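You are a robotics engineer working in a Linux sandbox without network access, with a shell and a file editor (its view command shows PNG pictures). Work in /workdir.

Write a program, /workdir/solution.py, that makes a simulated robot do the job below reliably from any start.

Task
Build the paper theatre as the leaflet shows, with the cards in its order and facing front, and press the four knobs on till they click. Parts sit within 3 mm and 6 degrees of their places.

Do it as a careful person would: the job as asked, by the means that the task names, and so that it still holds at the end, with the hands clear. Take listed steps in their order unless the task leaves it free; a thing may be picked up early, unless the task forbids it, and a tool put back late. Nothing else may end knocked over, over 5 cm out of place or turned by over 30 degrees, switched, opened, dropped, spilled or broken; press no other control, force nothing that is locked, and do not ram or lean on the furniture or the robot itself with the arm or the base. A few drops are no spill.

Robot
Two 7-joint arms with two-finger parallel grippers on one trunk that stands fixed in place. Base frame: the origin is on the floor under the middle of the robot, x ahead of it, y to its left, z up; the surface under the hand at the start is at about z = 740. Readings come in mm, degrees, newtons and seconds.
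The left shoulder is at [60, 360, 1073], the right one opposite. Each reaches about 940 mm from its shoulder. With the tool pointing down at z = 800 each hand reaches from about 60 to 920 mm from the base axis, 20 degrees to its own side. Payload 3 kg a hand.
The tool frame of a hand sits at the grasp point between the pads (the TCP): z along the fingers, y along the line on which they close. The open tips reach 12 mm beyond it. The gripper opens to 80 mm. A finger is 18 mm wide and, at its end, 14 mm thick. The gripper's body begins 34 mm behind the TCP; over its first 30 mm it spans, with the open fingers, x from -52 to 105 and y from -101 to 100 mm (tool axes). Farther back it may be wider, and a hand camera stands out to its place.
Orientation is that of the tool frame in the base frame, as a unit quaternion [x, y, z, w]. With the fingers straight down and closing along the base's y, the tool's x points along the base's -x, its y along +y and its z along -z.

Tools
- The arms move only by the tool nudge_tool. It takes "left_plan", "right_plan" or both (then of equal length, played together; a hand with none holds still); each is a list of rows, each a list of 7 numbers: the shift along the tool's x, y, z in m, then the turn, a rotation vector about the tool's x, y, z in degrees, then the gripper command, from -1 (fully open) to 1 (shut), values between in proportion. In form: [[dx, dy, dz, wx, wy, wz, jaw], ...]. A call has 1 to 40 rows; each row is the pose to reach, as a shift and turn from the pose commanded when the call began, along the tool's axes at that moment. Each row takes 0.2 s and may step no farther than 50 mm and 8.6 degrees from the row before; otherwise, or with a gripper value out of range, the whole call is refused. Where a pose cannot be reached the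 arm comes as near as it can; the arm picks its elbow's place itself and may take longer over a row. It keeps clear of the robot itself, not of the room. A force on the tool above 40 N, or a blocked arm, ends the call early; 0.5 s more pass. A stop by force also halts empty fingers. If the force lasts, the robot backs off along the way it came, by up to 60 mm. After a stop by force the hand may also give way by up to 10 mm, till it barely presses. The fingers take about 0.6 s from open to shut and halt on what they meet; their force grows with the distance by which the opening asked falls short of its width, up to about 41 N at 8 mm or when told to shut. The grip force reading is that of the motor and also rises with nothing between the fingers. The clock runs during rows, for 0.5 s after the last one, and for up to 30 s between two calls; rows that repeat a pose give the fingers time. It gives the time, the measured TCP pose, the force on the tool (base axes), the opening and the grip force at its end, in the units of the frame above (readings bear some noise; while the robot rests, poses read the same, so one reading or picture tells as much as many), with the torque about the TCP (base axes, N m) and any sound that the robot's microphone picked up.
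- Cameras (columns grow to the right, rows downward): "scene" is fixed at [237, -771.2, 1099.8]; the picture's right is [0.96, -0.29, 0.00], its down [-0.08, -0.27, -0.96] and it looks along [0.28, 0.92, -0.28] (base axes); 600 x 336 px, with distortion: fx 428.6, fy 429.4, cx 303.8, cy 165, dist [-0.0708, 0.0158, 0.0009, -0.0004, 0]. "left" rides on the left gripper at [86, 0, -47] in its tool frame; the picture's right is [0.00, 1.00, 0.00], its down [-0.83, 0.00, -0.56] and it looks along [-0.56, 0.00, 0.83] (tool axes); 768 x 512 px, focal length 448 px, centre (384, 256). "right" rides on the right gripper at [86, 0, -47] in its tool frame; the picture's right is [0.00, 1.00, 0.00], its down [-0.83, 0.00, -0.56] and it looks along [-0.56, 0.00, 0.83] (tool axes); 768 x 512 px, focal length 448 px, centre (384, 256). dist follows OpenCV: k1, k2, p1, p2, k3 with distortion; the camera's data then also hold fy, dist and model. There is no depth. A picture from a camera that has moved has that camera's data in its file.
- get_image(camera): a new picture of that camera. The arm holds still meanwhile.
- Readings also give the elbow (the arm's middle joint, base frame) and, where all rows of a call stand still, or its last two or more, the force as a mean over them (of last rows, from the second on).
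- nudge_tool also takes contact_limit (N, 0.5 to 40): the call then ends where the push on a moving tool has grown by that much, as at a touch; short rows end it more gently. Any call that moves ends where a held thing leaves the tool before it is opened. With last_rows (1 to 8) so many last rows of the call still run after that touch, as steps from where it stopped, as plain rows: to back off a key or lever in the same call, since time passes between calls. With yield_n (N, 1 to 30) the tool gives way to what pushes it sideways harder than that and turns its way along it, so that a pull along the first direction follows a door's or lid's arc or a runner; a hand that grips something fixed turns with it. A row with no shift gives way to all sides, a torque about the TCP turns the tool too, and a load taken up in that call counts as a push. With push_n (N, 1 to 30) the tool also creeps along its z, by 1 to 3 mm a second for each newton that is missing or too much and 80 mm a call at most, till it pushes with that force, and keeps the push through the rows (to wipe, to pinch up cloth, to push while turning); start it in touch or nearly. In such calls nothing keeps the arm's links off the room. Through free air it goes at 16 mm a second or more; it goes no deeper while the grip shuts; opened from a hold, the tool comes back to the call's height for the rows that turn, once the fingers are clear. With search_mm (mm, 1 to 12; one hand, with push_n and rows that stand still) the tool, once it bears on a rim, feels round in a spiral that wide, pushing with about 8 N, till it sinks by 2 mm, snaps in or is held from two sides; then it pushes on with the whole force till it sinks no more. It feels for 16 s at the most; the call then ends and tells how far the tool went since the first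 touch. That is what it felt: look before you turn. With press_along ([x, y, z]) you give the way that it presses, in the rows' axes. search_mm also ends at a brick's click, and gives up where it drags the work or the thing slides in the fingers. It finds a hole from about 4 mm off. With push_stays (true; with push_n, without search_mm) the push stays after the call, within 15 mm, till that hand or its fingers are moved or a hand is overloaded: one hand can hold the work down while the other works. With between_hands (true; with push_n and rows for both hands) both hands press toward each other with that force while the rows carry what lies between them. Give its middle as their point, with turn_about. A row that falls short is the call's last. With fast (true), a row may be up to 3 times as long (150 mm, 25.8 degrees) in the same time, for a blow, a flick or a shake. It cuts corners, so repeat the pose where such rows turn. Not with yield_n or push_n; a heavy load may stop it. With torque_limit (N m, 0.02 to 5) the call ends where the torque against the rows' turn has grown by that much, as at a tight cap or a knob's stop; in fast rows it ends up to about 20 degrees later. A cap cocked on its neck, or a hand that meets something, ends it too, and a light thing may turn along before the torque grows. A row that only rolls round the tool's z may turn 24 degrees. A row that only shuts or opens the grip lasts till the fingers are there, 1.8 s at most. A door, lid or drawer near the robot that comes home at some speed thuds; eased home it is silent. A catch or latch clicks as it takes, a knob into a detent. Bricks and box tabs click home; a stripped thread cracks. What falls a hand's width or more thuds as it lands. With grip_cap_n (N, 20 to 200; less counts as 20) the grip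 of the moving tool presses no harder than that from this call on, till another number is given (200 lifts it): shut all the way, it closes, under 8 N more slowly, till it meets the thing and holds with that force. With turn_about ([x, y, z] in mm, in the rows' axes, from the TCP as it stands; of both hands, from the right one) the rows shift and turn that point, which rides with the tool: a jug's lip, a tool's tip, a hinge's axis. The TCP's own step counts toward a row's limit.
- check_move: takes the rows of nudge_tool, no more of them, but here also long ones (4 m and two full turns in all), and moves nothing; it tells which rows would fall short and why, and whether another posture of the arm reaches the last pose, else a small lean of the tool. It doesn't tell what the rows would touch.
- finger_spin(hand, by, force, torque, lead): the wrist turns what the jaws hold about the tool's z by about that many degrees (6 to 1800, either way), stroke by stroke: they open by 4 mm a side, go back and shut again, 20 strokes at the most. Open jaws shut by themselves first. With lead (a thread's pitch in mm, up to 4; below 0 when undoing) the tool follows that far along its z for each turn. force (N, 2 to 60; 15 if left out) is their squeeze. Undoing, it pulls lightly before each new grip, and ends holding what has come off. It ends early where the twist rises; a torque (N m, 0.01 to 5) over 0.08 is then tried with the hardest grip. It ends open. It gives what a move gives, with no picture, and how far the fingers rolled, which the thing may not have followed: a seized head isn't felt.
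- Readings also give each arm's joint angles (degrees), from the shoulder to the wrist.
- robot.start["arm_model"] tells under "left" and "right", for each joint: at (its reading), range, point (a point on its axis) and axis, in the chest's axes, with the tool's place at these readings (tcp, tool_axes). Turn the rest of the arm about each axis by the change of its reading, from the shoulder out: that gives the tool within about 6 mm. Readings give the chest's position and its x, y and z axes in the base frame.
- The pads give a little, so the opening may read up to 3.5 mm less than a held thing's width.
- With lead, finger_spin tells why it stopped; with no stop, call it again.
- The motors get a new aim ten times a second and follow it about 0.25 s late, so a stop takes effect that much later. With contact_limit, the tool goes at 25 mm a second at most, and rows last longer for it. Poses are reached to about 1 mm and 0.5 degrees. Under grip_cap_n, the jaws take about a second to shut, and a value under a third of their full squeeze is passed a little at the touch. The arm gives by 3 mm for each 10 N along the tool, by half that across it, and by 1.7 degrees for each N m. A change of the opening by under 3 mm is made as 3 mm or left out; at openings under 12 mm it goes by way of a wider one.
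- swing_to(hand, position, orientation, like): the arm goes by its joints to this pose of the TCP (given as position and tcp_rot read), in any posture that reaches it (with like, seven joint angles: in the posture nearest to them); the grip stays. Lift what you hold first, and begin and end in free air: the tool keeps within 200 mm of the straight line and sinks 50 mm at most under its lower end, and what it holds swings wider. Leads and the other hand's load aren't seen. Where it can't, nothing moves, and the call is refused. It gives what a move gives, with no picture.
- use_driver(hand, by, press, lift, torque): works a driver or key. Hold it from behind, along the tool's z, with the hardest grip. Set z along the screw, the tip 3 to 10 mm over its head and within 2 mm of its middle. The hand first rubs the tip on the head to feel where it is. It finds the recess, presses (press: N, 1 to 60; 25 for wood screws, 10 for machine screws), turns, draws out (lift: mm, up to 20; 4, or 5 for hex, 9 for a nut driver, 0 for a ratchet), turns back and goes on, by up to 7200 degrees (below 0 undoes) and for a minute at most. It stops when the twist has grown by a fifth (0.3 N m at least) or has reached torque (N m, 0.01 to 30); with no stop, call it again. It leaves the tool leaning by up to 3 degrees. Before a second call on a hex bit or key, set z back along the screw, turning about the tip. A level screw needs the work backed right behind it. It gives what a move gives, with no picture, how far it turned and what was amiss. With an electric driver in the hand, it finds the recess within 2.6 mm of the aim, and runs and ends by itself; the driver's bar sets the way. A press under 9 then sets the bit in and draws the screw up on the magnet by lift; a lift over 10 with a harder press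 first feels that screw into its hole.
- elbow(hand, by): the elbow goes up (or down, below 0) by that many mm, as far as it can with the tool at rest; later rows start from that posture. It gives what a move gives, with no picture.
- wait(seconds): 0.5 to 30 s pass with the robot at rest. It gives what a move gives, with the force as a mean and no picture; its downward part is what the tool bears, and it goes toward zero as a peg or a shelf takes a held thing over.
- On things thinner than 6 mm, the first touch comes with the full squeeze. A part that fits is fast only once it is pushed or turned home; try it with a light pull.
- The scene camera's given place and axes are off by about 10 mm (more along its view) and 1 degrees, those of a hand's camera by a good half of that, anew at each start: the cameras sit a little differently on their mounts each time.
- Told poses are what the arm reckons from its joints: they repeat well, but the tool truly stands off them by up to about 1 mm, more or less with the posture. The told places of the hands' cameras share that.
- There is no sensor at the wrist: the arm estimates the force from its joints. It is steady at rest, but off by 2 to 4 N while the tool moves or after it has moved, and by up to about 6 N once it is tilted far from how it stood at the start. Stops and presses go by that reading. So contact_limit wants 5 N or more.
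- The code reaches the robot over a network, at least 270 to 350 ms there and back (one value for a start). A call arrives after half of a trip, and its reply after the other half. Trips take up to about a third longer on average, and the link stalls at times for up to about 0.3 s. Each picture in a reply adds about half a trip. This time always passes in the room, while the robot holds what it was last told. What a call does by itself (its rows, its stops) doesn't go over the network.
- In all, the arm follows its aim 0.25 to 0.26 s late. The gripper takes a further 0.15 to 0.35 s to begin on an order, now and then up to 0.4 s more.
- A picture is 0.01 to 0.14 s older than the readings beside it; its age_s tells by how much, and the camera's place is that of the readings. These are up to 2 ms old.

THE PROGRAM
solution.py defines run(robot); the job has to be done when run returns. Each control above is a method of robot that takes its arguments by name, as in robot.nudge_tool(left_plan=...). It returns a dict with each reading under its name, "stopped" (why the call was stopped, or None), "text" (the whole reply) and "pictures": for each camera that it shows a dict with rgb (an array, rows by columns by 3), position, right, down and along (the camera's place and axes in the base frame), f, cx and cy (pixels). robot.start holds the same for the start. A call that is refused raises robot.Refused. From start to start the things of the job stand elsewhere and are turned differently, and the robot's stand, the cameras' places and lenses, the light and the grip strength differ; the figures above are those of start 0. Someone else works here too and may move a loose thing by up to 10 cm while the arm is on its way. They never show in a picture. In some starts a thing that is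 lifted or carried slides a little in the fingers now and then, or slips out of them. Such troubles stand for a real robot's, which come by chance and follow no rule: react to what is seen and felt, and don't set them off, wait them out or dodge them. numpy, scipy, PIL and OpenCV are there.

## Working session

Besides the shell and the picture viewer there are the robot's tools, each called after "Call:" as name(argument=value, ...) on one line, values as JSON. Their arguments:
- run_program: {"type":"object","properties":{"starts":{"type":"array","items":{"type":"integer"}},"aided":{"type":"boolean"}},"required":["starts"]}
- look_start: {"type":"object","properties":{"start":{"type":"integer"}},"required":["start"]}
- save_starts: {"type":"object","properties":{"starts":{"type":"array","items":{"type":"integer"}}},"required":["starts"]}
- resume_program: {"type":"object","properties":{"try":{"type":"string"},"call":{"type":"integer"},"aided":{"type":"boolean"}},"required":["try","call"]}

Start 0 reads:
time_s: 0.0
left_position: [546.0, 329.3, 1076.5]
left_tcp_rot: [0.0, 1.0, 0.0, 0.0]
left_contact_force: [0.0, 0.0, 0.0]
left_ft_torque: [0.0, 0.0, 0.0]
left_width: 80.0
left_grip_force: 0.1
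left_joint angles: [-1.1, -10.5, 4.6, 129.6, 1.0, 60.9, 2.9]
left_elbow: [83.0, 353.8, 1399.0]
right_position: [516.3, -168.2, 1083.6]
right_tcp_rot: [0.0, 1.0, 0.0, 0.001]
right_contact_force: [0.0, 0.0, 0.0]
right_ft_torque: [0.0, 0.0, 0.0]
right_width: 80.0
right_grip_force: 0.1
right_joint angles: [17.0, -9.6, 5.6, 127.6, 1.0, 61.9, 22.0]
right_elbow: [84.8, -344.3, 1398.0]
chest position: [0.0, -0.2, 1073.1]
chest axes: [[1.0, 0.0, 0.0], [0.0, 1.0, 0.0], [0.0, 0.0, 1.0]]
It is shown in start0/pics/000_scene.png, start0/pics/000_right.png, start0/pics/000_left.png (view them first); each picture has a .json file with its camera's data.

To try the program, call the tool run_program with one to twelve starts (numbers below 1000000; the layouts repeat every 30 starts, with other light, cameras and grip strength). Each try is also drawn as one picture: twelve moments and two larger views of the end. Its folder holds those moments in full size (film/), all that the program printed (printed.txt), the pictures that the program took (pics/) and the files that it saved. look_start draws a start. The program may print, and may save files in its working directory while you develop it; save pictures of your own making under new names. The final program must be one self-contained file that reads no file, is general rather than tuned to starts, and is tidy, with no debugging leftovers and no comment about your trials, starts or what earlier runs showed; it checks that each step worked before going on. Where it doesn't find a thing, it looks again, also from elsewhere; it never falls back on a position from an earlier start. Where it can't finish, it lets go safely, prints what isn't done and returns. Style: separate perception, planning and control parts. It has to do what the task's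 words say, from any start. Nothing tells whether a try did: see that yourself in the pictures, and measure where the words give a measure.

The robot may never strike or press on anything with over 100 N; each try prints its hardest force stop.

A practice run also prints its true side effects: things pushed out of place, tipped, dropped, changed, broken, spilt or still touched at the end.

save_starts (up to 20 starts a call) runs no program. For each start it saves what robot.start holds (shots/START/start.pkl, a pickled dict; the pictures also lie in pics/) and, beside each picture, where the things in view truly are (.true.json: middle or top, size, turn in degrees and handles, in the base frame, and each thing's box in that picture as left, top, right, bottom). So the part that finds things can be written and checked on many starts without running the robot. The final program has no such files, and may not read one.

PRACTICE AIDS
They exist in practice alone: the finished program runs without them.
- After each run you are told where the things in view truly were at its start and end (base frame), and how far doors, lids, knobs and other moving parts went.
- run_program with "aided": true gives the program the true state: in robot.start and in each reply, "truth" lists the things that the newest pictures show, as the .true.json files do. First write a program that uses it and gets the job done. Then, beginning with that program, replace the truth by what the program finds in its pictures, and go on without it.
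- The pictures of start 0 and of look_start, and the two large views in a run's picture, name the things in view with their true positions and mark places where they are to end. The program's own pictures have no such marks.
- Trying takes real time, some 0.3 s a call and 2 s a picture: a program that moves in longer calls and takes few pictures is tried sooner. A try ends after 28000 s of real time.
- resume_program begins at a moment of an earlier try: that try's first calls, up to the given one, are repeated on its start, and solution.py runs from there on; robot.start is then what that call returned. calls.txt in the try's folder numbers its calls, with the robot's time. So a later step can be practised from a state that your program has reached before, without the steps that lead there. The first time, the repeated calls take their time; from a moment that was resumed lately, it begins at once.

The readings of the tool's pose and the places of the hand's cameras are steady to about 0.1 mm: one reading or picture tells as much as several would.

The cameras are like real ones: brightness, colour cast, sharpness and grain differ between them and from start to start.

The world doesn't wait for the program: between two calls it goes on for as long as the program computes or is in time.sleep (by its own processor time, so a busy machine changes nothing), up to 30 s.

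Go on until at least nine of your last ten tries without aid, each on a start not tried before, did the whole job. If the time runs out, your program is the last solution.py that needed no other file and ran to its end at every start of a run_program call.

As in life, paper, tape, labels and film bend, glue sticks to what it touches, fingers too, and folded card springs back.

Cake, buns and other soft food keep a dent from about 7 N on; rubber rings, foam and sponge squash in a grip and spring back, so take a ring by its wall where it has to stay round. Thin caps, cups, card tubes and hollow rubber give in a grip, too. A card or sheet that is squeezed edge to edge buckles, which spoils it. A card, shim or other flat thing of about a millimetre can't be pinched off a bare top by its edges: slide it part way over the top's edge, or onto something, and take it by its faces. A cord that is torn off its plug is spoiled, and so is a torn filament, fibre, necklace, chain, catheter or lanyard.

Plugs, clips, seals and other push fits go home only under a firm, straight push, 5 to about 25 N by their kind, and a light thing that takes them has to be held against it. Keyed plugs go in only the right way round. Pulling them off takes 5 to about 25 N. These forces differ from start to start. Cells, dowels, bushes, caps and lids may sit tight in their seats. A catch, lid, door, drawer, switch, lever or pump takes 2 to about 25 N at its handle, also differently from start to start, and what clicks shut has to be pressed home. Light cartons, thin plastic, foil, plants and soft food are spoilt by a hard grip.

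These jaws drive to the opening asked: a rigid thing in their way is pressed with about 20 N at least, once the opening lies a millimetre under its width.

```bash
cd /workdir; ls -laR . | head -50; cat start0/pics/*.json; nproc; free -g; python3 -c "import cv2, numpy, scipy; print(cv2.__version__, numpy.__version__, scipy.__version__)"; python3 --version
```

```text
.:
total 16
drwxr-xr-x  4 agent agent 4096 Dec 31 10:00 .
drwxr-xr-x 22 root  root  4096 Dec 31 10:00 ..
drwxr-xr-x  2 agent agent 4096 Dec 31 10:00 pics
drwxr-xr-x  3 agent agent 4096 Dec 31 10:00 start0

./pics:
total 8
drwxr-xr-x 2 agent agent 4096 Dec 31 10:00 .
drwxr-xr-x 4 agent agent 4096 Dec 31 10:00 ..

./start0:
total 12
drwxr-xr-x 3 agent agent 4096 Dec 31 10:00 .
drwxr-xr-x 4 agent agent 4096 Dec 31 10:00 ..
drwxr-xr-x 2 agent agent 4096 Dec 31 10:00 pics

./start0/pics:
total 1488
drwxr-xr-x 2 agent agent   4096 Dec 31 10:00 .
drwxr-xr-x 3 agent agent   4096 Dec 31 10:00 ..
-rw-r--r-- 1 agent agent    194 Jan  1  1970 000_left.json
-rw-r--r-- 1 agent agent 610680 Jan  1  1970 000_left.png
-rw-r--r-- 1 agent agent    195 Jan  1  1970 000_right.json
-rw-r--r-- 1 agent agent 583598 Jan  1  1970 000_right.png
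-rw-r--r-- 1 agent agent    276 Jan  1  1970 000_scene.json
-rw-r--r-- 1 agent agent 300141 Jan  1  1970 000_scene.png
{"position": [458.9, 328.6, 1124.1], "right": [-0.0017, 1.0, -0.0006], "down": [0.8268, 0.0018, 0.5625], "along": [0.5625, 0.0005, -0.8268], "f": 447.6, "cx": 384.0, "cy": 256.0, "age_s": 0.044}{"position": [429.8, -168.7, 1130.3], "right": [-0.0012, 1.0, -0.0002], "down": [0.8259, 0.0011, 0.5638], "along": [0.5638, 0.0006, -0.8259], "f": 447.6, "cx": 384.0, "cy": 256.0, "age_s": 0.043}{"position": [237.0, -771.2, 1099.8], "right": [0.9567, -0.2911, 0.0], "down": [-0.0813, -0.2672, -0.9602], "along": [0.2795, 0.9186, -0.2792], "f": 428.6, "cx": 303.8, "cy": 165.0, "fy": 429.4, "dist": [-0.0708, 0.0158, 0.0009, -0.0004, 0], "model": "radial", "age_s": 0.113}2
               total        used        free      shared  buff/cache   available
Mem:               3           0           3           0           0           3
Swap:              0           0           0
4.12.0 2.3.5 1.16.1
Python 3.13.15
```

View /workdir/start0/pics/000_scene.png

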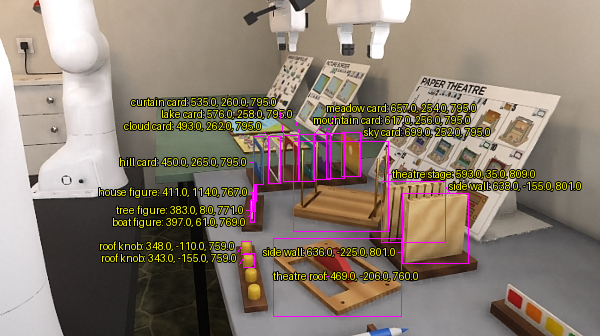

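View /workdir/start0/pics/000_right.png

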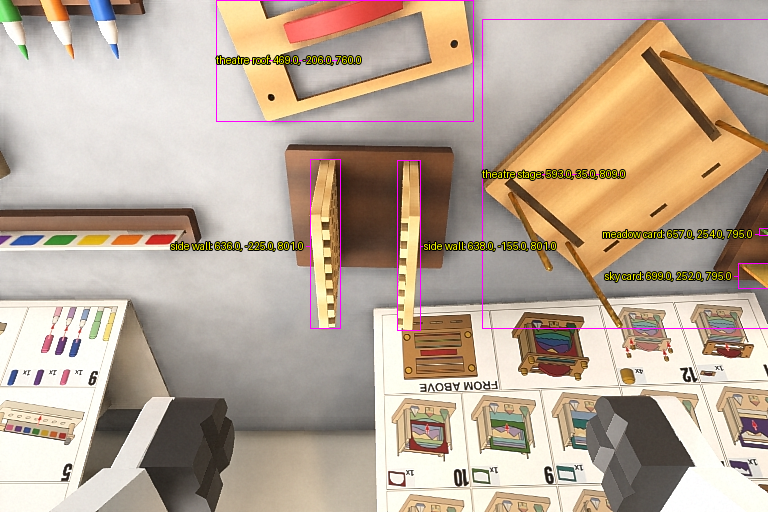

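View /workdir/start0/pics/000_left.png

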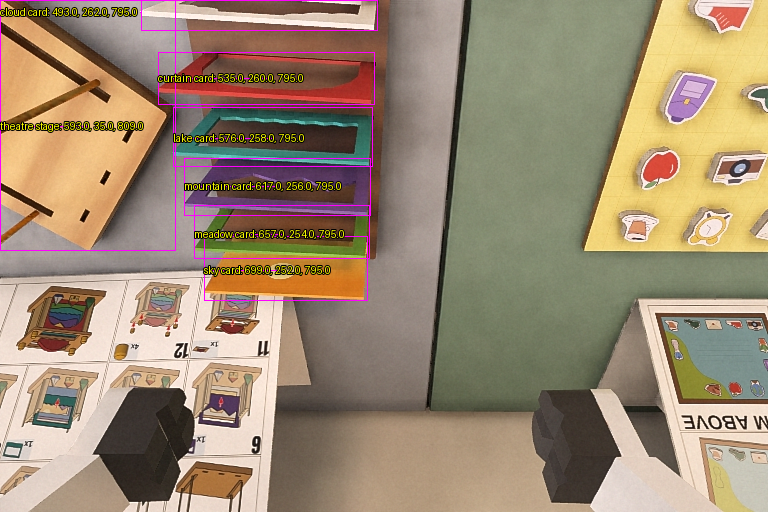

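Call:
save_starts(starts=[0,1,2,3,4,5,6,7,8,9,10,11,12,13,14,15,16,17,18,19])

```text
shots/0: start.pkl, pics/000_scene.true.json, pics/000_right.true.json, pics/000_left.true.json
shots/1: start.pkl, pics/000_scene.true.json, pics/000_right.true.json, pics/000_left.true.json
shots/2: start.pkl, pics/000_scene.true.json, pics/000_right.true.json, pics/000_left.true.json
shots/3: start.pkl, pics/000_scene.true.json, pics/000_right.true.json, pics/000_left.true.json
shots/4: start.pkl, pics/000_scene.true.json, pics/000_right.true.json, pics/000_left.true.json
shots/5: start.pkl, pics/000_scene.true.json, pics/000_right.true.json, pics/000_left.true.json
shots/6: start.pkl, pics/000_scene.true.json, pics/000_right.true.json, pics/000_left.true.json
shots/7: start.pkl, pics/000_scene.true.json, pics/000_right.true.json, pics/000_left.true.json
shots/8: start.pkl, pics/000_scene.true.json, pics/000_right.true.json, pics/000_left.true.json
shots/9: start.pkl, pics/000_scene.true.json, pics/000_right.true.json, pics/000_left.true.json
shots/10: start.pkl, pics/000_scene.true.json, pics/000_right.true.json, pics/000_left.true.json
shots/11: start.pkl, pics/000_scene.true.json, pics/000_right.true.json, pics/000_left.true.json
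shots/12: start.pkl, pics/000_scene.true.json, pics/000_right.true.json, pics/000_left.true.json
shots/13: start.pkl, pics/000_scene.true.json, pics/000_right.true.json, pics/000_left.true.json
shots/14: start.pkl, pics/000_scene.true.json, pics/000_right.true.json, pics/000_left.true.json
shots/15: start.pkl, pics/000_scene.true.json, pics/000_right.true.json, pics/000_left.true.json
shots/16: start.pkl, pics/000_scene.true.json, pics/000_right.true.json, pics/000_left.true.json
shots/17: start.pkl, pics/000_scene.true.json, pics/000_right.true.json, pics/000_left.true.json
shots/18: start.pkl, pics/000_scene.true.json, pics/000_right.true.json, pics/000_left.true.json
shots/19: start.pkl, pics/000_scene.true.json, pics/000_right.true.json, pics/000_left.true.json
```

Call:
look_start(start=1)

```text
time_s: 0.0
left_position: [493.2, 334.3, 1084.3]
left_tcp_rot: [0.0, 1.0, 0.0, 0.0]
left_contact_force: [0.0, 0.0, 0.0]
left_ft_torque: [0.0, 0.0, 0.0]
left_width: 80.0
left_grip_force: 0.1
left_joint angles: [1.7, -20.3, 1.5, 138.2, 0.6, 62.1, 2.9]
left_elbow: [27.9, 359.0, 1398.0]
right_position: [649.3, -178.1, 1036.1]
right_tcp_rot: [0.0, 1.0, 0.0, 0.0]
right_contact_force: [0.0, 0.0, 0.0]
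right_ft_torque: [0.0, 0.0, 0.0]
right_width: 80.0
right_grip_force: 0.0
right_joint angles: [13.3, 13.6, 4.2, 106.1, -1.1, 60.5, 17.9]
right_elbow: [209.1, -319.0, 1360.9]
chest position: [-0.2, -0.1, 1073.0]
chest axes: [[1.0, -0.0002, 0.0], [0.0002, 1.0, 0.0], [0.0, 0.0, 1.0]]
pictures: runs/002_start1/pics/000_scene.png, runs/002_start1/pics/000_right.png, runs/002_start1/pics/000_left.png
```

```bash
cd /workdir; cat shots/0/pics/000_scene.true.json; echo; cat shots/0/pics/000_right.true.json; echo; python3 -c "
import pickle
d=pickle.load(open('shots/0/start.pkl','rb'))
for k,v in d.items():
    if k!='pictures': print(k,':',v)
for k,v in d['pictures'].items():
    print(k,{a:(b if a!='rgb' else b.shape) for a,b in v.items()})
"
```

```text
{"time_s": 0.0, "things": [{"name": "theatre stage", "centre": [593.0, 35.0, 809.0], "size": [180.0, 160.0, 138.0], "yaw": 140.0, "tilt": 0, "foot_top_z": [740.0, 878.0], "box": [293, 141, 388, 231]}, {"name": "side wall", "centre": [638.0, -155.0, 801.0], "size": [13.0, 108.0, 112.0], "yaw": -91.0, "tilt": 3, "foot_top_z": [745.0, 857.0], "box": [381, 181, 445, 242]}, {"name": "side wall", "centre": [636.0, -225.0, 801.0], "size": [13.0, 108.0, 112.0], "yaw": 89.0, "tilt": 3, "foot_top_z": [745.0, 857.0], "box": [402, 193, 468, 263]}, {"name": "sky card", "centre": [699.0, 252.0, 795.0], "size": [131.0, 2.0, 100.0], "yaw": -93.0, "tilt": 2, "foot_top_z": [745.0, 845.0], "box": [341, 132, 360, 176]}, {"name": "cloud card", "centre": [493.0, 262.0, 795.0], "size": [131.0, 2.0, 100.0], "yaw": -93.0, "tilt": 2, "foot_top_z": [745.0, 845.0], "box": [268, 136, 280, 183]}, {"name": "mountain card", "centre": [617.0, 256.0, 795.0], "size": [131.0, 2.0, 100.0], "yaw": -93.0, "tilt": 0, "foot_top_z": [745.0, 845.0], "box": [313, 134, 330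, 179]}, {"name": "hill card", "centre": [450.0, 265.0, 795.0], "size": [131.0, 2.0, 100.0], "yaw": -93.0, "tilt": 2, "foot_top_z": [745.0, 845.0], "box": [253, 136, 263, 184]}, {"name": "lake card", "centre": [576.0, 258.0, 795.0], "size": [131.0, 2.0, 100.0], "yaw": -93.0, "tilt": 2, "foot_top_z": [745.0, 845.0], "box": [299, 134, 314, 181]}, {"name": "meadow card", "centre": [657.0, 254.0, 795.0], "size": [131.0, 2.0, 100.0], "yaw": -93.0, "tilt": 2, "foot_top_z": [745.0, 845.0], "box": [326, 133, 344, 178]}, {"name": "curtain card", "centre": [535.0, 260.0, 795.0], "size": [131.0, 2.0, 100.0], "yaw": -93.0, "tilt": 2, "foot_top_z": [745.0, 845.0], "box": [283, 135, 298, 181]}, {"name": "theatre roof", "centre": [469.0, -206.0, 760.0], "size": [180.0, 120.0, 40.0], "yaw": -75.0, "tilt": 0, "foot_top_z": [740.0, 780.0], "box": [273, 238, 401, 316]}, {"name": "tree figure", "centre": [383.0, 8.0, 771.0], "size": [30.0, 4.0, 50.0], "yaw": -104.0, "tilt": 0, "foot_top_z": [746.0, 796.0], "box": [250, 200, 254, 222]}, {"name": "house figure", "centre": [411.0, 114.0, 767.0], "size": [32.0, 4.0, 42.0], "yaw": -104.0, "tilt": 0, "foot_top_z": [746.0, 788.0], "box": [254, 185, 256, 201]}, {"name": "boat figure", "centre": [397.0, 61.0, 769.0], "size": [34.0, 4.0, 46.0], "yaw": -104.0, "tilt": 0, "foot_top_z": [746.0, 792.0], "box": [252, 192, 255, 211]}, {"name": "roof knob", "centre": [348.0, -110.0, 759.0], "size": [17.0, 17.0, 18.0], "yaw": -96.0, "tilt": 0, "foot_top_z": [750.0, 768.0], "box": [241, 241, 251, 254]}, {"name": "roof knob", "centre": [343.0, -155.0, 759.0], "size": [17.0, 17.0, 18.0], "yaw": -96.0, "tilt": 0, "foot_top_z": [750.0, 768.0], "box": [243, 253, 254, 267]}]}
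{"time_s": 0.0, "things": [{"name": "theatre stage", "centre": [593.0, 35.0, 809.0], "size": [180.0, 160.0, 138.0], "yaw": 140.0, "tilt": 0, "foot_top_z": [740.0, 878.0], "box": [482, 19, 768, 328]}, {"name": "side wall", "centre": [638.0, -155.0, 801.0], "size": [13.0, 108.0, 112.0], "yaw": -91.0, "tilt": 3, "foot_top_z": [745.0, 857.0], "box": [397, 160, 420, 330]}, {"name": "side wall", "centre": [636.0, -225.0, 801.0], "size": [13.0, 108.0, 112.0], "yaw": 89.0, "tilt": 3, "foot_top_z": [745.0, 857.0], "box": [310, 159, 340, 328]}, {"name": "sky card", "centre": [699.0, 252.0, 795.0], "size": [131.0, 2.0, 100.0], "yaw": -93.0, "tilt": 2, "foot_top_z": [745.0, 845.0], "box": [738, 263, 768, 288]}, {"name": "cloud card", "centre": [493.0, 262.0, 795.0], "size": [131.0, 2.0, 100.0], "yaw": -93.0, "tilt": 2, "foot_top_z": [745.0, 845.0]}, {"name": "mountain card", "centre": [617.0, 256.0, 795.0], "size": [131.0, 2.0, 100.0], "yaw": -93.0, "tilt": 0, "foot_top_z": [745.0, 845.0]}, {"name": "hill card", "centre": [450.0, 265.0, 795.0], "size": [131.0, 2.0, 100.0], "yaw": -93.0, "tilt": 2, "foot_top_z": [745.0, 845.0]}, {"name": "lake card", "centre": [576.0, 258.0, 795.0], "size": [131.0, 2.0, 100.0], "yaw": -93.0, "tilt": 2, "foot_top_z": [745.0, 845.0]}, {"name": "meadow card", "centre": [657.0, 254.0, 795.0], "size": [131.0, 2.0, 100.0], "yaw": -93.0, "tilt": 2, "foot_top_z": [745.0, 845.0], "box": [759, 228, 768, 235]}, {"name": "curtain card", "centre": [535.0, 260.0, 795.0], "size": [131.0, 2.0, 100.0], "yaw": -93.0, "tilt": 2, "foot_top_z": [745.0, 845.0]}, {"name": "theatre roof", "centre": [469.0, -206.0, 760.0], "size": [180.0, 120.0, 40.0], "yaw": -75.0, "tilt": 0, "foot_top_z": [740.0, 780.0], "box": [216, 0, 473, 121]}, {"name": "tree figure", "centre": [383.0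, 8.0, 771.0], "size": [30.0, 4.0, 50.0], "yaw": -104.0, "tilt": 0, "foot_top_z": [746.0, 796.0]}, {"name": "house figure", "centre": [411.0, 114.0, 767.0], "size": [32.0, 4.0, 42.0], "yaw": -104.0, "tilt": 0, "foot_top_z": [746.0, 788.0]}, {"name": "boat figure", "centre": [397.0, 61.0, 769.0], "size": [34.0, 4.0, 46.0], "yaw": -104.0, "tilt": 0, "foot_top_z": [746.0, 792.0]}, {"name": "roof knob", "centre": [348.0, -110.0, 759.0], "size": [17.0, 17.0, 18.0], "yaw": -96.0, "tilt": 0, "foot_top_z": [750.0, 768.0]}, {"name": "roof knob", "centre": [343.0, -155.0, 759.0], "size": [17.0, 17.0, 18.0], "yaw": -96.0, "tilt": 0, "foot_top_z": [750.0, 768.0]}]}
stopped : None
text : time_s: 0.0
left_position: [546.0, 329.3, 1076.5]
left_tcp_rot: [0.0, 1.0, 0.0, 0.0]
left_contact_force: [0.0, 0.0, 0.0]
left_ft_torque: [0.0, 0.0, 0.0]
left_width: 80.0
left_grip_force: 0.1
left_joint angles: [-1.1, -10.5, 4.6, 129.6, 1.0, 60.9, 2.9]
left_elbow: [83.0, 353.8, 1399.0]
right_position: [516.3, -168.2, 1083.6]
right_tcp_rot: [0.0, 1.0, 0.0, 0.001]
right_contact_force: [0.0, 0.0, 0.0]
right_ft_torque: [0.0, 0.0, 0.0]
right_width: 80.0
right_grip_force: 0.1
right_joint angles: [17.0, -9.6, 5.6, 127.6, 1.0, 61.9, 22.0]
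right_elbow: [84.8, -344.3, 1398.0]
chest position: [0.0, -0.2, 1073.1]
chest axes: [[1.0, 0.0, 0.0], [0.0, 1.0, 0.0], [0.0, 0.0, 1.0]]
time_s : 0.0
left_position : [546.0, 329.3, 1076.5]
left_tcp_rot : [0.0, 1.0, 0.0, 0.0]
left_contact_force : [0.0, 0.0, 0.0]
left_ft_torque : [0.0, 0.0, 0.0]
left_width : 80.0
left_grip_force : 0.1
left_joint angles : [-1.1, -10.5, 4.6, 129.6, 1.0, 60.9, 2.9]
left_elbow : [83.0, 353.8, 1399.0]
right_position : [516.3, -168.2, 1083.6]
right_tcp_rot : [0.0, 1.0, 0.0, 0.001]
right_contact_force : [0.0, 0.0, 0.0]
right_ft_torque : [0.0, 0.0, 0.0]
right_width : 80.0
right_grip_force : 0.1
right_joint angles : [17.0, -9.6, 5.6, 127.6, 1.0, 61.9, 22.0]
right_elbow : [84.8, -344.3, 1398.0]
chest position : [0.0, -0.2, 1073.1]
chest axes : [[1.0, 0.0, 0.0], [0.0, 1.0, 0.0], [0.0, 0.0, 1.0]]
arm_model : {'left': {'at': [-1.13, -10.5, 4.55, 129.64, 0.96, 60.85, 2.9], 'range': [[-164.0, 164.0], [-99.0, 99.0], [-164.0, 164.0], [6.0, 174.0], [-164.0, 164.0], [-33.0, 179.0], [-209.0, 119.0]], 'point': [[60.0, 360.0, 0.0], [60.0, 360.0, 0.0], [2.4, 358.9, 310.7], [83.4, 353.9, 325.7], [458.3, 333.7, 210.6], [458.3, 333.7, 210.6], [546.2, 329.3, 103.5]], 'axis': [[0.0, 0.0, -1.0], [-0.0198, 0.9998, 0.0], [0.1822, 0.0036, -0.9832], [0.0583, 0.9982, 0.0145], [-0.8721, 0.0439, 0.4874], [0.0501, 0.9987, -0.0002], [0.0004, 0.0002, 1.0]], 'slides': [False, False, False, False, False, False, False], 'tcp': [546.2, 329.2, 3.5], 'tool_axes': [[-1.0, -0.0005, 0.0004], [-0.0005, 1.0, -0.0002], [-0.0004, -0.0002, -1.0]]}, 'right': {'at': [17.0, -9.56, 5.56, 127.56, 1.04, 61.88, 21.99], 'range': [[-164.0, 164.0], [-99.0, 99.0], [-164.0, 164.0], [6.0, 174.0], [-164.0, 164.0], [-33.0, 179.0], [-209.0, 119.0]], 'point': [[60.0, -360.0, 0.0], [60.0, -360.0, 0.0], [9.8, -375.3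, 311.6], [84.9, -344.0, 325.2], [434.6, -201.2, 217.5], [434.6, -201.2, 217.5], [516.3, -168.2, 110.6]], 'axis': [[0.0, 0.0, 1.0], [-0.2924, 0.9563, 0.0], [-0.1588, -0.0485, 0.9861], [-0.3823, 0.9239, -0.0161], [0.8184, 0.3305, -0.4701], [-0.3745, 0.9272, -0.0001], [0.0012, 0.0004, -1.0]], 'slides': [False, False, False, False, False, False, False], 'tcp': [516.4, -168.2, 10.6], 'tool_axes': [[-1.0, -0.0001, -0.0012], [-0.0001, 1.0, 0.0004], [0.0012, 0.0004, -1.0]]}}
scene {'position': array([ 237. , -771.2, 1099.8]), 'right': array([ 0.9567, -0.2911,  0.    ]), 'down': array([-0.0813, -0.2672, -0.9602]), 'along': array([ 0.2795,  0.9186, -0.2792]), 'f': 428.6, 'cx': 303.8, 'cy': 165.0, 'fy': 429.4, 'dist': array([-0.0708,  0.0158,  0.0009, -0.0004,  0.    ]), 'model': 'radial', 'age_s': 0.113, 'rgb': (336, 600, 3)}
right {'position': array([ 429.8, -168.7, 1130.3]), 'right': array([-1.2e-03,  1.0e+00, -2.0e-04]), 'down': array([0.8259, 0.0011, 0.5638]), 'along': array([ 5.638e-01,  6.000e-04, -8.259e-01]), 'f': 447.6, 'cx': 384.0, 'cy': 256.0, 'age_s': 0.043, 'rgb': (512, 768, 3)}
left {'position': array([ 458.9,  328.6, 1124.1]), 'right': array([-1.7e-03,  1.0e+00, -6.0e-04]), 'down': array([0.8268, 0.0018, 0.5625]), 'along': array([ 5.625e-01,  5.000e-04, -8.268e-01]), 'f': 447.6, 'cx': 384.0, 'cy': 256.0, 'age_s': 0.044, 'rgb': (512, 768, 3)}
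```

Call:
save_starts(starts=[20,21,22,23,24,25,26,27,28,29])

```text
shots/20: start.pkl, pics/000_scene.true.json, pics/000_right.true.json, pics/000_left.true.json
shots/21: start.pkl, pics/000_scene.true.json, pics/000_right.true.json, pics/000_left.true.json
shots/22: start.pkl, pics/000_scene.true.json, pics/000_right.true.json, pics/000_left.true.json
shots/23: start.pkl, pics/000_scene.true.json, pics/000_right.true.json, pics/000_left.true.json
shots/24: start.pkl, pics/000_scene.true.json, pics/000_right.true.json, pics/000_left.true.json
shots/25: start.pkl, pics/000_scene.true.json, pics/000_right.true.json, pics/000_left.true.json
shots/26: start.pkl, pics/000_scene.true.json, pics/000_right.true.json, pics/000_left.true.json
shots/27: start.pkl, pics/000_scene.true.json, pics/000_right.true.json, pics/000_left.true.json
shots/28: start.pkl, pics/000_scene.true.json, pics/000_right.true.json, pics/000_left.true.json
shots/29: start.pkl, pics/000_scene.true.json, pics/000_right.true.json, pics/000_left.true.json
```

View /workdir/runs/002_start1/pics/000_scene.png

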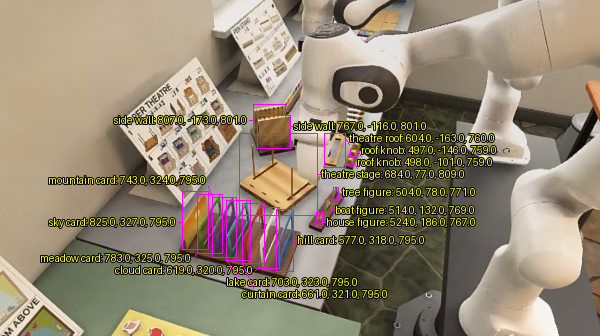

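View /workdir/runs/002_start1/pics/000_right.png

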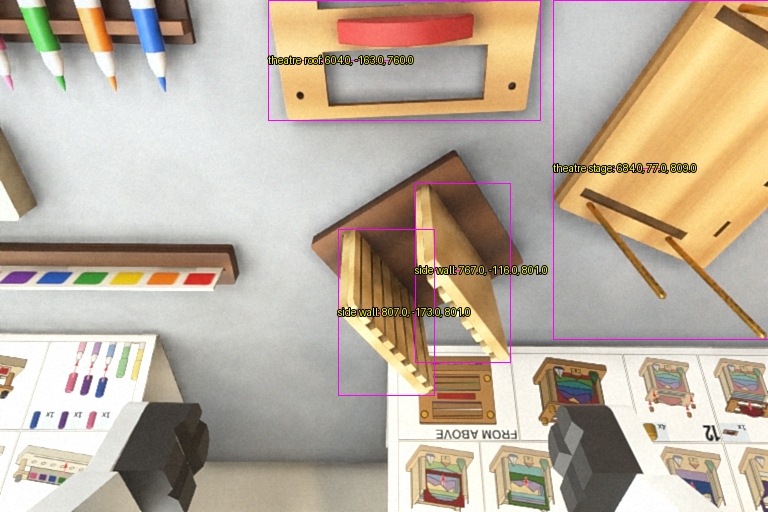

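View /workdir/runs/002_start1/pics/000_left.png

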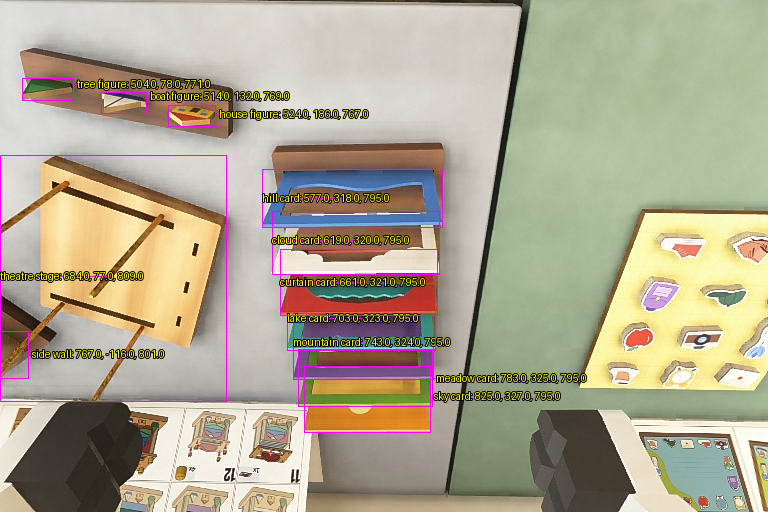

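```bash
cd /workdir; cat > summ.py <<'E'
import json,pickle
for s in range(30):
    th={}
    for c in ['scene','left','right']:
        for t in json.load(open(f'shots/{s}/pics/000_{c}.true.json'))['things']:
            th[(t['name'],tuple(t['centre']))]=t
    d=pickle.load(open(f'shots/{s}/start.pkl','rb'))
    print('--',s,'L',d['left_position'],'R',d['right_position'],'scene',d['pictures']['scene']['position'], 'f', d['pictures']['left']['f'])
    out=[]
    for k,t in th.items():
        n=t['name'].replace(' card','').replace('theatre ','').replace(' figure','F').replace('roof knob','K').replace('side wall','W')
        out.append(f"{n}({t['centre'][0]:.0f},{t['centre'][1]:.0f};{t['yaw']:.0f})")
    print(' '.join(out), set(t['foot_top_z'][0] for t in th.values()))
E
python3 summ.py
```

```text
-- 0 L [546.0, 329.3, 1076.5] R [516.3, -168.2, 1083.6] scene [ 237.  -771.2 1099.8] f 447.6
stage(593,35;140) W(638,-155;-91) W(636,-225;89) sky(699,252;-93) cloud(493,262;-93) mountain(617,256;-93) hill(450,265;-93) lake(576,258;-93) meadow(657,254;-93) curtain(535,260;-93) roof(469,-206;-75) treeF(383,8;-104) houseF(411,114;-104) boatF(397,61;-104) K(348,-110;-96) K(343,-155;-96) {745.0, 746.0, 740.0, 750.0}
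-- 1 L [493.2, 334.3, 1084.3] R [649.3, -178.1, 1036.1] scene [ 335.1  996.4 1632.6] f 447.6
stage(684,77;157) W(767,-116;-55) W(807,-173;125) sky(825,327;-88) cloud(619,320;-88) mountain(743,324;-88) hill(577,318;-88) lake(703,323;-88) meadow(783,325;-88) curtain(661,321;-88) roof(604,-163;-87) treeF(504,78;-101) houseF(524,186;-101) boatF(514,132;-101) K(498,-101;-92) K(497,-146;-92) {745.0, 746.0, 740.0, 750.0}
-- 2 L [540.0, 271.3, 1022.1] R [516.3, -227.9, 1036.5] scene [ 556.6 -698.  1430.3] f 447.6
stage(796,-21;-85) W(837,-215;-99) W(825,-284;81) sky(872,247;-81) cloud(668,215;-81) mountain(791,234;-81) hill(627,208;-81) lake(751,228;-81) meadow(831,241;-81) curtain(710,221;-81) roof(659,-233;-89) treeF(552,-30;-109) houseF(588,74;-109) boatF(570,22;-109) K(560,-138;-98) K(553,-183;-98) {745.0, 746.0, 740.0, 750.0}
-- 3 L [525.7, 263.0, 1047.1] R [604.1, -135.8, 1012.3] scene [  50.2 -992.  1362.5] f 447.6
stage(667,25;99) W(796,-194;-107) W(777,-261;73) sky(748,248;-92) cloud(542,255;-92) mountain(666,251;-92) hill(500,256;-92) lake(625,252;-92) meadow(706,250;-92) curtain(584,254;-92) roof(620,-205;-87) treeF(528,-48;-75) houseF(499,58;-75) boatF(514,5;-75) K(503,-166;-95) K(499,-210;-95) {745.0, 746.0, 740.0, 750.0}
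-- 4 L [561.1, 109.0, 988.1] R [468.5, -295.4, 1048.1] scene [ 394.5 -963.3 1119. ] f 447.6
stage(600,-116;-89) W(678,-353;-105) W(660,-421;75) sky(678,121;-81) cloud(474,89;-81) mountain(596,108;-81) hill(432,82;-81) lake(557,102;-81) meadow(636,115;-81) curtain(515,95;-81) roof(499,-333;-89) treeF(457,-151;-74) houseF(427,-45;-74) boatF(442,-98;-74) K(395,-263;-86) K(398,-308;-86) {745.0, 746.0, 740.0, 750.0}
-- 5 L [539.4, 259.2, 1032.9] R [680.3, -127.2, 1034.9] scene [ 285.9 -720.3 1339.1] f 447.6
stage(584,44;68) W(655,-203;-88) W(657,-273;92) sky(721,256;-94) cloud(515,268;-94) mountain(639,261;-94) hill(473,271;-94) lake(599,263;-94) meadow(679,258;-94) curtain(557,266;-94) roof(504,-224;-90) treeF(413,-48;-91) houseF(415,62;-91) boatF(414,7;-91) K(383,-170;-83) K(388,-214;-83) {745.0, 746.0, 740.0, 750.0}
-- 6 L [456.0, 271.3, 988.1] R [608.4, -164.1, 1011.2] scene [ 540.9  152.4 1776.9] f 447.6
stage(737,36;-72) W(822,-172;-59) W(859,-232;121) sky(868,295;-81) cloud(664,261;-81) mountain(787,281;-81) hill(623,254;-81) lake(747,275;-81) meadow(827,288;-81) curtain(706,268;-81) roof(648,-195;-91) treeF(550,46;-84) houseF(538,156;-84) boatF(544,101;-84) K(537,-116;-85) K(541,-161;-85) {745.0, 746.0, 740.0, 750.0}
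-- 7 L [442.0, 307.4, 1075.8] R [606.9, -127.6, 1044.2] scene [ 215.1 -665.4 1213.1] f 447.6
stage(686,111;155) W(732,-150;-86) W(737,-220;94) sky(699,326;-92) cloud(493,333;-92) mountain(617,328;-92) hill(451,334;-92) lake(577,330;-92) meadow(657,327;-92) curtain(535,331;-92) roof(559,-182;-93) treeF(484,16;-93) houseF(489,126;-93) boatF(486,71;-93) K(440,-66;-87) K(443,-111;-87) {745.0, 746.0, 740.0, 750.0}
-- 8 L [569.1, 174.6, 1092.0] R [552.7, -276.4, 1007.5] scene [ 405.2  600.1 1436.5] f 447.6
stage(620,-73;-12) W(750,-299;-100) W(738,-367;80) sky(755,172;-89) cloud(548,169;-89) mountain(672,171;-89) hill(506,168;-89) lake(632,170;-89) meadow(713,171;-89) curtain(590,169;-89) roof(577,-289;-85) treeF(457,-92;-98) houseF(473,17;-98) boatF(465,-38;-98) K(441,-255;-79) K(449,-299;-79) {745.0, 746.0, 740.0, 750.0}
-- 9 L [574.1, 246.8, 1078.9] R [547.9, -190.2, 1077.4] scene [ 355.6 -738.2 1335.9] f 447.6
stage(618,5;-89) W(712,-257;-94) W(707,-326;86) sky(733,242;-89) cloud(527,238;-89) mountain(651,240;-89) hill(485,237;-89) lake(611,239;-89) meadow(691,241;-89) curtain(569,238;-89) roof(558,-263;-95) treeF(474,3;-85) houseF(465,113;-85) boatF(470,58;-85) K(436,-163;-86) K(439,-208;-86) {745.0, 746.0, 740.0, 750.0}
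-- 10 L [444.9, 285.3, 995.6] R [479.1, -75.6, 1000.0] scene [  40.8 -572.9 1317.9] f 447.6
stage(557,38;-14) W(632,-152;-69) W(657,-217;111) sky(649,280;-85) cloud(443,262;-85) mountain(567,273;-85) hill(401,258;-85) lake(526,269;-85) meadow(607,276;-85) curtain(485,266;-85) roof(473,-188;-85) treeF(345,21;-108) houseF(380,125;-108) boatF(363,73;-108) K(360,-98;-98) K(354,-143;-98) {745.0, 746.0, 740.0, 750.0}
-- 11 L [577.0, 140.6, 994.5] R [468.4, -230.8, 992.4] scene [ 248.5 -848.  1275.6] f 447.6
stage(625,-96;62) W(740,-273;-87) W(744,-342;93) sky(732,114;-98) cloud(527,141;-98) mountain(650,125;-98) hill(486,147;-98) lake(610,131;-98) meadow(690,120;-98) curtain(569,136;-98) roof(580,-375;-100) treeF(458,-127;-95) houseF(467,-18;-95) boatF(463,-72;-95) K(460,-294;-89) K(460,-339;-89) {745.0, 746.0, 740.0, 750.0}
-- 12 L [500.8, 246.9, 1053.2] R [622.8, -118.0, 994.1] scene [-3.0000e-01 -1.0731e+03  1.1660e+03] f 447.6
stage(603,34;-123) W(660,-150;-90) W(659,-219;90) sky(682,258;-97) cloud(477,283;-97) mountain(600,268;-97) hill(435,288;-97) lake(560,273;-97) meadow(640,263;-97) curtain(519,278;-97) roof(502,-241;-102) treeF(421,-31;-60) houseF(366,64;-60) boatF(393,17;-60) K(367,-154;-90) K(367,-199;-90) {745.0, 746.0, 740.0, 750.0}
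-- 13 L [626.4, 207.1, 1031.3] R [535.1, -301.0, 1070.5] scene [ 375.9 -877.4 1332.8] f 447.6
stage(601,-106;92) W(700,-296;-87) W(704,-365;93) sky(664,130;-88) cloud(458,123;-88) mountain(582,127;-88) hill(416,121;-88) lake(542,126;-88) meadow(622,129;-88) curtain(500,124;-88) roof(534,-394;-98) treeF(440,-171;-66) houseF(396,-71;-66) boatF(418,-121;-66) K(381,-243;-86) K(384,-288;-86) {745.0, 746.0, 740.0, 750.0}
-- 14 L [508.7, 316.1, 1003.0] R [487.8, -165.6, 1012.5] scene [ 400.2 -661.2 1452.9] f 447.6
stage(622,44;-92) W(752,-164;-80) W(764,-233;100) sky(785,273;-87) cloud(578,264;-87) mountain(702,270;-87) hill(536,262;-87) lake(662,268;-87) meadow(743,271;-87) curtain(620,266;-87) roof(577,-223;-90) treeF(451,1;-104) houseF(477,108;-104) boatF(464,54;-104) K(469,-103;-89) K(470,-148;-89) {745.0, 746.0, 740.0, 750.0}
-- 15 L [595.8, 296.8, 1035.1] R [592.2, -285.6, 1012.5] scene [  328.1 -1146.6  1215.7] f 447.6
stage(671,-8;107) W(794,-222;-77) W(809,-290;103) sky(836,200;-97) cloud(631,225;-97) mountain(754,210;-97) hill(589,230;-97) lake(714,215;-97) meadow(794,205;-97) curtain(673,220;-97) roof(618,-261;-93) treeF(502,-95;-104) K(493,-188;-92) K(491,-233;-92) K(490,-278;-92) K(489,-323;-92) {745.0, 746.0, 740.0, 750.0}
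-- 16 L [435.9, 306.3, 1020.7] R [586.0, -123.1, 1029.6] scene [ 157.4 -654.6 1333.8] f 447.6
stage(619,16;-98) W(656,-179;-84) W(664,-249;96) sky(664,226;-93) cloud(458,237;-93) mountain(582,230;-93) hill(416,240;-93) lake(542,233;-93) meadow(622,228;-93) curtain(500,235;-93) roof(513,-202;-91) treeF(412,-38;-79) houseF(390,70;-79) boatF(401,16;-79) K(399,-120;-84) K(404,-165;-84) {745.0, 746.0, 740.0, 750.0}
-- 17 L [472.5, 242.0, 998.2] R [620.2, -200.0, 1024.6] scene [ 508.2  149.9 1767.6] f 447.6
stage(793,-6;14) W(823,-189;-97) W(814,-258;83) sky(828,247;-85) cloud(623,229;-85) mountain(746,240;-85) hill(581,226;-85) lake(706,236;-85) meadow(787,243;-85) curtain(665,233;-85) roof(664,-217;-94) treeF(548,-49;-86) houseF(539,61;-86) boatF(544,6;-86) K(556,-192;-92) K(554,-237;-92) {745.0, 746.0, 740.0, 750.0}
-- 18 L [542.9, 399.9, 1038.3] R [680.1, -135.6, 1067.2] scene [ 138.5 -572.9 1368.7] f 447.6
stage(694,37;-148) W(729,-181;-64) W(759,-243;116) sky(728,279;-84) cloud(523,259;-84) mountain(646,271;-84) hill(481,255;-84) lake(606,267;-84) meadow(686,275;-84) curtain(564,263;-84) roof(561,-196;81) treeF(522,27;-56) houseF(461,119;-56) boatF(492,73;-56) K(438,-86;-89) K(439,-131;-89) {745.0, 746.0, 740.0, 750.0}
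-- 19 L [646.9, 251.8, 1026.5] R [613.7, -321.2, 1030.6] scene [  144.  -1161.4  1104.7] f 447.6
stage(736,-54;-110) W(765,-265;-58) W(803,-324;122) sky(749,153;-91) cloud(542,157;-91) mountain(666,155;-91) hill(500,158;-91) lake(626,156;-91) meadow(707,154;-91) curtain(584,157;-91) roof(614,-318;-91) treeF(514,-95;-112) K(478,-229;-90) K(478,-274;-90) K(479,-319;-90) K(479,-364;-90) {745.0, 746.0, 740.0, 750.0}
-- 20 L [538.3, 139.5, 1009.9] R [534.7, -367.3, 1044.9] scene [ 255.3  519.7 1407.6] f 447.6
stage(702,-102;155) W(763,-345;-65) W(792,-408;115) sky(796,137;-84) cloud(591,117;-84) mountain(714,129;-84) hill(548,112;-84) lake(674,125;-84) meadow(754,133;-84) curtain(632,121;-84) roof(598,-385;-89) treeF(525,-180;-93) houseF(530,-70;-93) boatF(528,-125;-93) K(485,-276;-83) K(490,-321;-83) {745.0, 746.0, 740.0, 750.0}
-- 21 L [475.1, 229.0, 1033.5] R [521.7, -199.4, 988.4] scene [ 247.2 -732.2 1480.8] f 447.6
stage(523,-60;104) W(622,-301;-98) W(613,-370;82) sky(607,178;-83) cloud(402,151;-83) mountain(525,167;-83) hill(360,146;-83) lake(485,162;-83) meadow(565,172;-83) curtain(444,156;-83) roof(458,-305;-90) treeF(364,-138;-98) houseF(380,-29;-98) boatF(372,-84;-98) K(357,-214;-88) K(359,-259;-88) {745.0, 746.0, 740.0, 750.0}
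-- 22 L [574.7, 333.8, 1031.9] R [514.2, -160.7, 1032.8] scene [ 239.6 -789.7 1170. ] f 447.6
stage(635,-18;-12) W(656,-207;-86) W(661,-277;94) sky(663,219;-97) cloud(458,243;-97) mountain(581,229;-97) hill(415,248;-97) lake(541,233;-97) meadow(621,224;-97) curtain(499,238;-97) roof(511,-258;-89) treeF(462,-92;-91) houseF(464,18;-91) boatF(463,-37;-91) K(379,-100;-88) K(381,-145;-88) {745.0, 746.0, 740.0, 750.0}
-- 23 L [424.5, 352.6, 989.0] R [503.0, -100.3, 1039.1] scene [ 262.8 -694.2 1161.3] f 447.6
stage(713,99;93) W(765,-95;-93) W(761,-165;87) sky(692,341;-85) cloud(487,321;-85) mountain(610,333;-85) hill(444,318;-85) lake(570,329;-85) meadow(650,337;-85) curtain(528,325;-85) roof(600,-160;-78) treeF(499,73;-100) houseF(518,181;-100) boatF(509,127;-100) K(463,0;-91) K(462,-45;-91) {745.0, 746.0, 740.0, 750.0}
-- 24 L [639.6, 146.7, 1088.9] R [432.0, -281.0, 990.8] scene [  261.2 -1280.   1142.3] f 447.6
stage(642,-99;-104) W(754,-315;-91) W(753,-385;89) sky(718,134;-88) cloud(512,127;-88) mountain(636,131;-88) hill(469,125;-88) lake(595,130;-88) meadow(676,133;-88) curtain(554,128;-88) roof(569,-320;-89) treeF(479,-119;-76) houseF(453,-12;-76) boatF(466,-65;-76) K(454,-312;-90) K(454,-357;-90) {745.0, 746.0, 740.0, 750.0}
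-- 25 L [534.9, 245.5, 1081.7] R [482.9, -173.5, 1046.8] scene [ 407.9 -669.1 1526.9] f 447.6
stage(692,-53;-96) W(754,-240;-83) W(763,-309;97) sky(811,170;-94) cloud(605,184;-94) mountain(729,176;-94) hill(563,187;-94) lake(689,178;-94) meadow(769,173;-94) curtain(647,181;-94) roof(600,-290;-89) treeF(488,-96;-88) houseF(484,14;-88) boatF(486,-41;-88) K(498,-215;-95) K(494,-260;-95) {745.0, 746.0, 740.0, 750.0}
-- 26 L [518.6, 383.0, 1006.7] R [405.8, -61.1, 1066.2] scene [ 316.6 -702.4 1338.8] f 447.6
stage(680,39;29) W(733,-167;-94) W(728,-237;86) sky(721,279;-93) cloud(515,290;-93) mountain(638,283;-93) hill(472,292;-93) lake(598,285;-93) meadow(679,281;-93) curtain(556,288;-93) roof(576,-241;-82) treeF(446,21;-88) houseF(442,131;-88) boatF(444,76;-88) K(453,-122;-94) K(449,-167;-94) {745.0, 746.0, 740.0, 750.0}
-- 27 L [419.6, 303.9, 1029.9] R [578.8, -146.7, 1031.9] scene [ 149.8 -679.5 1220.6] f 447.6
stage(642,68;-145) W(741,-198;-93) W(737,-268;87) sky(695,297;-86) cloud(489,283;-86) mountain(612,291;-86) hill(447,280;-86) lake(572,288;-86) meadow(653,294;-86) curtain(531,286;-86) roof(591,-191;-88) treeF(483,-9;-79) houseF(462,99;-79) boatF(472,45;-79) K(454,-136;-89) K(455,-181;-89) {745.0, 746.0, 740.0, 750.0}
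-- 28 L [616.6, 200.9, 1075.0] R [578.3, -323.1, 1083.4] scene [  82.3 -675.3 1173.9] f 447.6
stage(722,-83;-103) W(829,-262;-76) W(846,-330;104) sky(831,183;-79) cloud(629,142;-79) mountain(750,167;-79) hill(587,134;-79) lake(711,159;-79) meadow(790,175;-79) curtain(670,151;-79) roof(667,-320;-100) treeF(570,-140;-78) houseF(548,-32;-78) boatF(559,-86;-78) K(559,-211;-93) K(557,-256;-93) {745.0, 746.0, 740.0, 750.0}
-- 29 L [599.4, 345.4, 1010.4] R [645.0, -155.6, 1063.3] scene [ -45.8 -996.8 1157.5] f 447.6
stage(694,31;-63) W(705,-182;-87) W(709,-252;93) sky(696,247;-93) cloud(490,256;-93) mountain(614,250;-93) hill(448,258;-93) lake(573,252;-93) meadow(654,249;-93) curtain(532,254;-93) roof(557,-202;-90) treeF(484,6;-72) houseF(451,111;-72) boatF(467,59;-72) K(436,-128;-88) K(437,-173;-88) {745.0, 746.0, 740.0, 750.0}
```

```bash
cd /workdir; mkdir -p dev; cat > dev/base0.py <<'E'
import numpy as np, pickle, time
from scipy.spatial.transform import Rotation as Rot
def Rz(a): return Rot.from_euler('z',a,degrees=True).as_matrix()
def Ry(a): return Rot.from_euler('y',a,degrees=True).as_matrix()
def Rx(a): return Rot.from_euler('x',a,degrees=True).as_matrix()
DOWN=np.diag([-1.,1,-1])
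def ori(yaw=0,pitch=0):
    # pitch>0: fingers lean away from camera side (camera looks more level)
    return Rz(yaw)@Ry(-pitch)@DOWN
class Bot:
    def __init__(s,robot):
        s.r=robot; s.last=robot.start; s.jaw={'left':-1,'right':-1}
    def pose(s,h):
        return np.array(s.last[h+'_position'],float),Rot.from_quat(s.last[h+'_tcp_rot']).as_matrix()
    def move(s,h,p=None,R=None,jaw=None,step=40,astep=7.5,hold=0,**kw):
        p0,R0=s.pose(h)
        p=p0 if p is None else np.array(p,float); R=R0 if R is None else R
        if jaw is not None: s.jaw[h]=jaw
        d=R0.T@(p-p0); w=Rot.from_matrix(R0.T@R).as_rotvec(degrees=True)
        n=int(max(1,np.ceil(np.linalg.norm(d)/step),np.ceil(np.linalg.norm(w)/astep)))
        rows=[[*(d*k/n/1000),*(w*k/n),s.jaw[h]] for k in range(1,n+1)]
        rows+=[rows[-1]]*hold
        rows=[[float(x) for x in r] for r in rows]
        s.last=s.r.nudge_tool(**{h+'_plan':rows},**kw)
        p1,R1=s.pose(h)
        print(h,'move',p.round(1),'err',(p1-p).round(2),'ang',np.round(Rot.from_matrix(R1@R.T).as_rotvec(degrees=True),2),'F',s.last[h+'_contact_force'],'T',s.last[h+'_ft_torque'],'w',s.last[h+'_width'],s.last[h+'_grip_force'],'q',s.last.get(h+'_joint angles'),'stop',s.last['stopped'],'t',s.last['time_s'],list(s.last.get('pictures',{})))
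        return s.last
    def look(s,h,target,dist,yaw=0,pitch=0):
        R=ori(yaw,pitch); cam=np.array([86,0,-47.]); al=np.array([-0.563,0,0.826])
        p=np.array(target,float)-R@al*dist-R@cam
        s.move(h,p,R)
        return s.r.get_image(camera=h)
E
cat dev/base0.py > solution.py; cat >> solution.py <<'E'
def run(robot):
    b=Bot(robot)
    print(robot.start.get('truth'))
    print([m for m in dir(robot) if not m.startswith('_')])
    b.move('left',[450,420,1080])
    print(b.last['text']); print(b.last.keys())
    r=b.look('right',[850,30,880],420,0,20)
    print(r['text']); print(r.keys())
    for y in (-90,30,150):
        b.look('right',[870,y,940],230,0,20)
    for y in (150,30,-90):
        b.look('right',[815,y,830],240,0,5)
E
```

```text
(no output)
```

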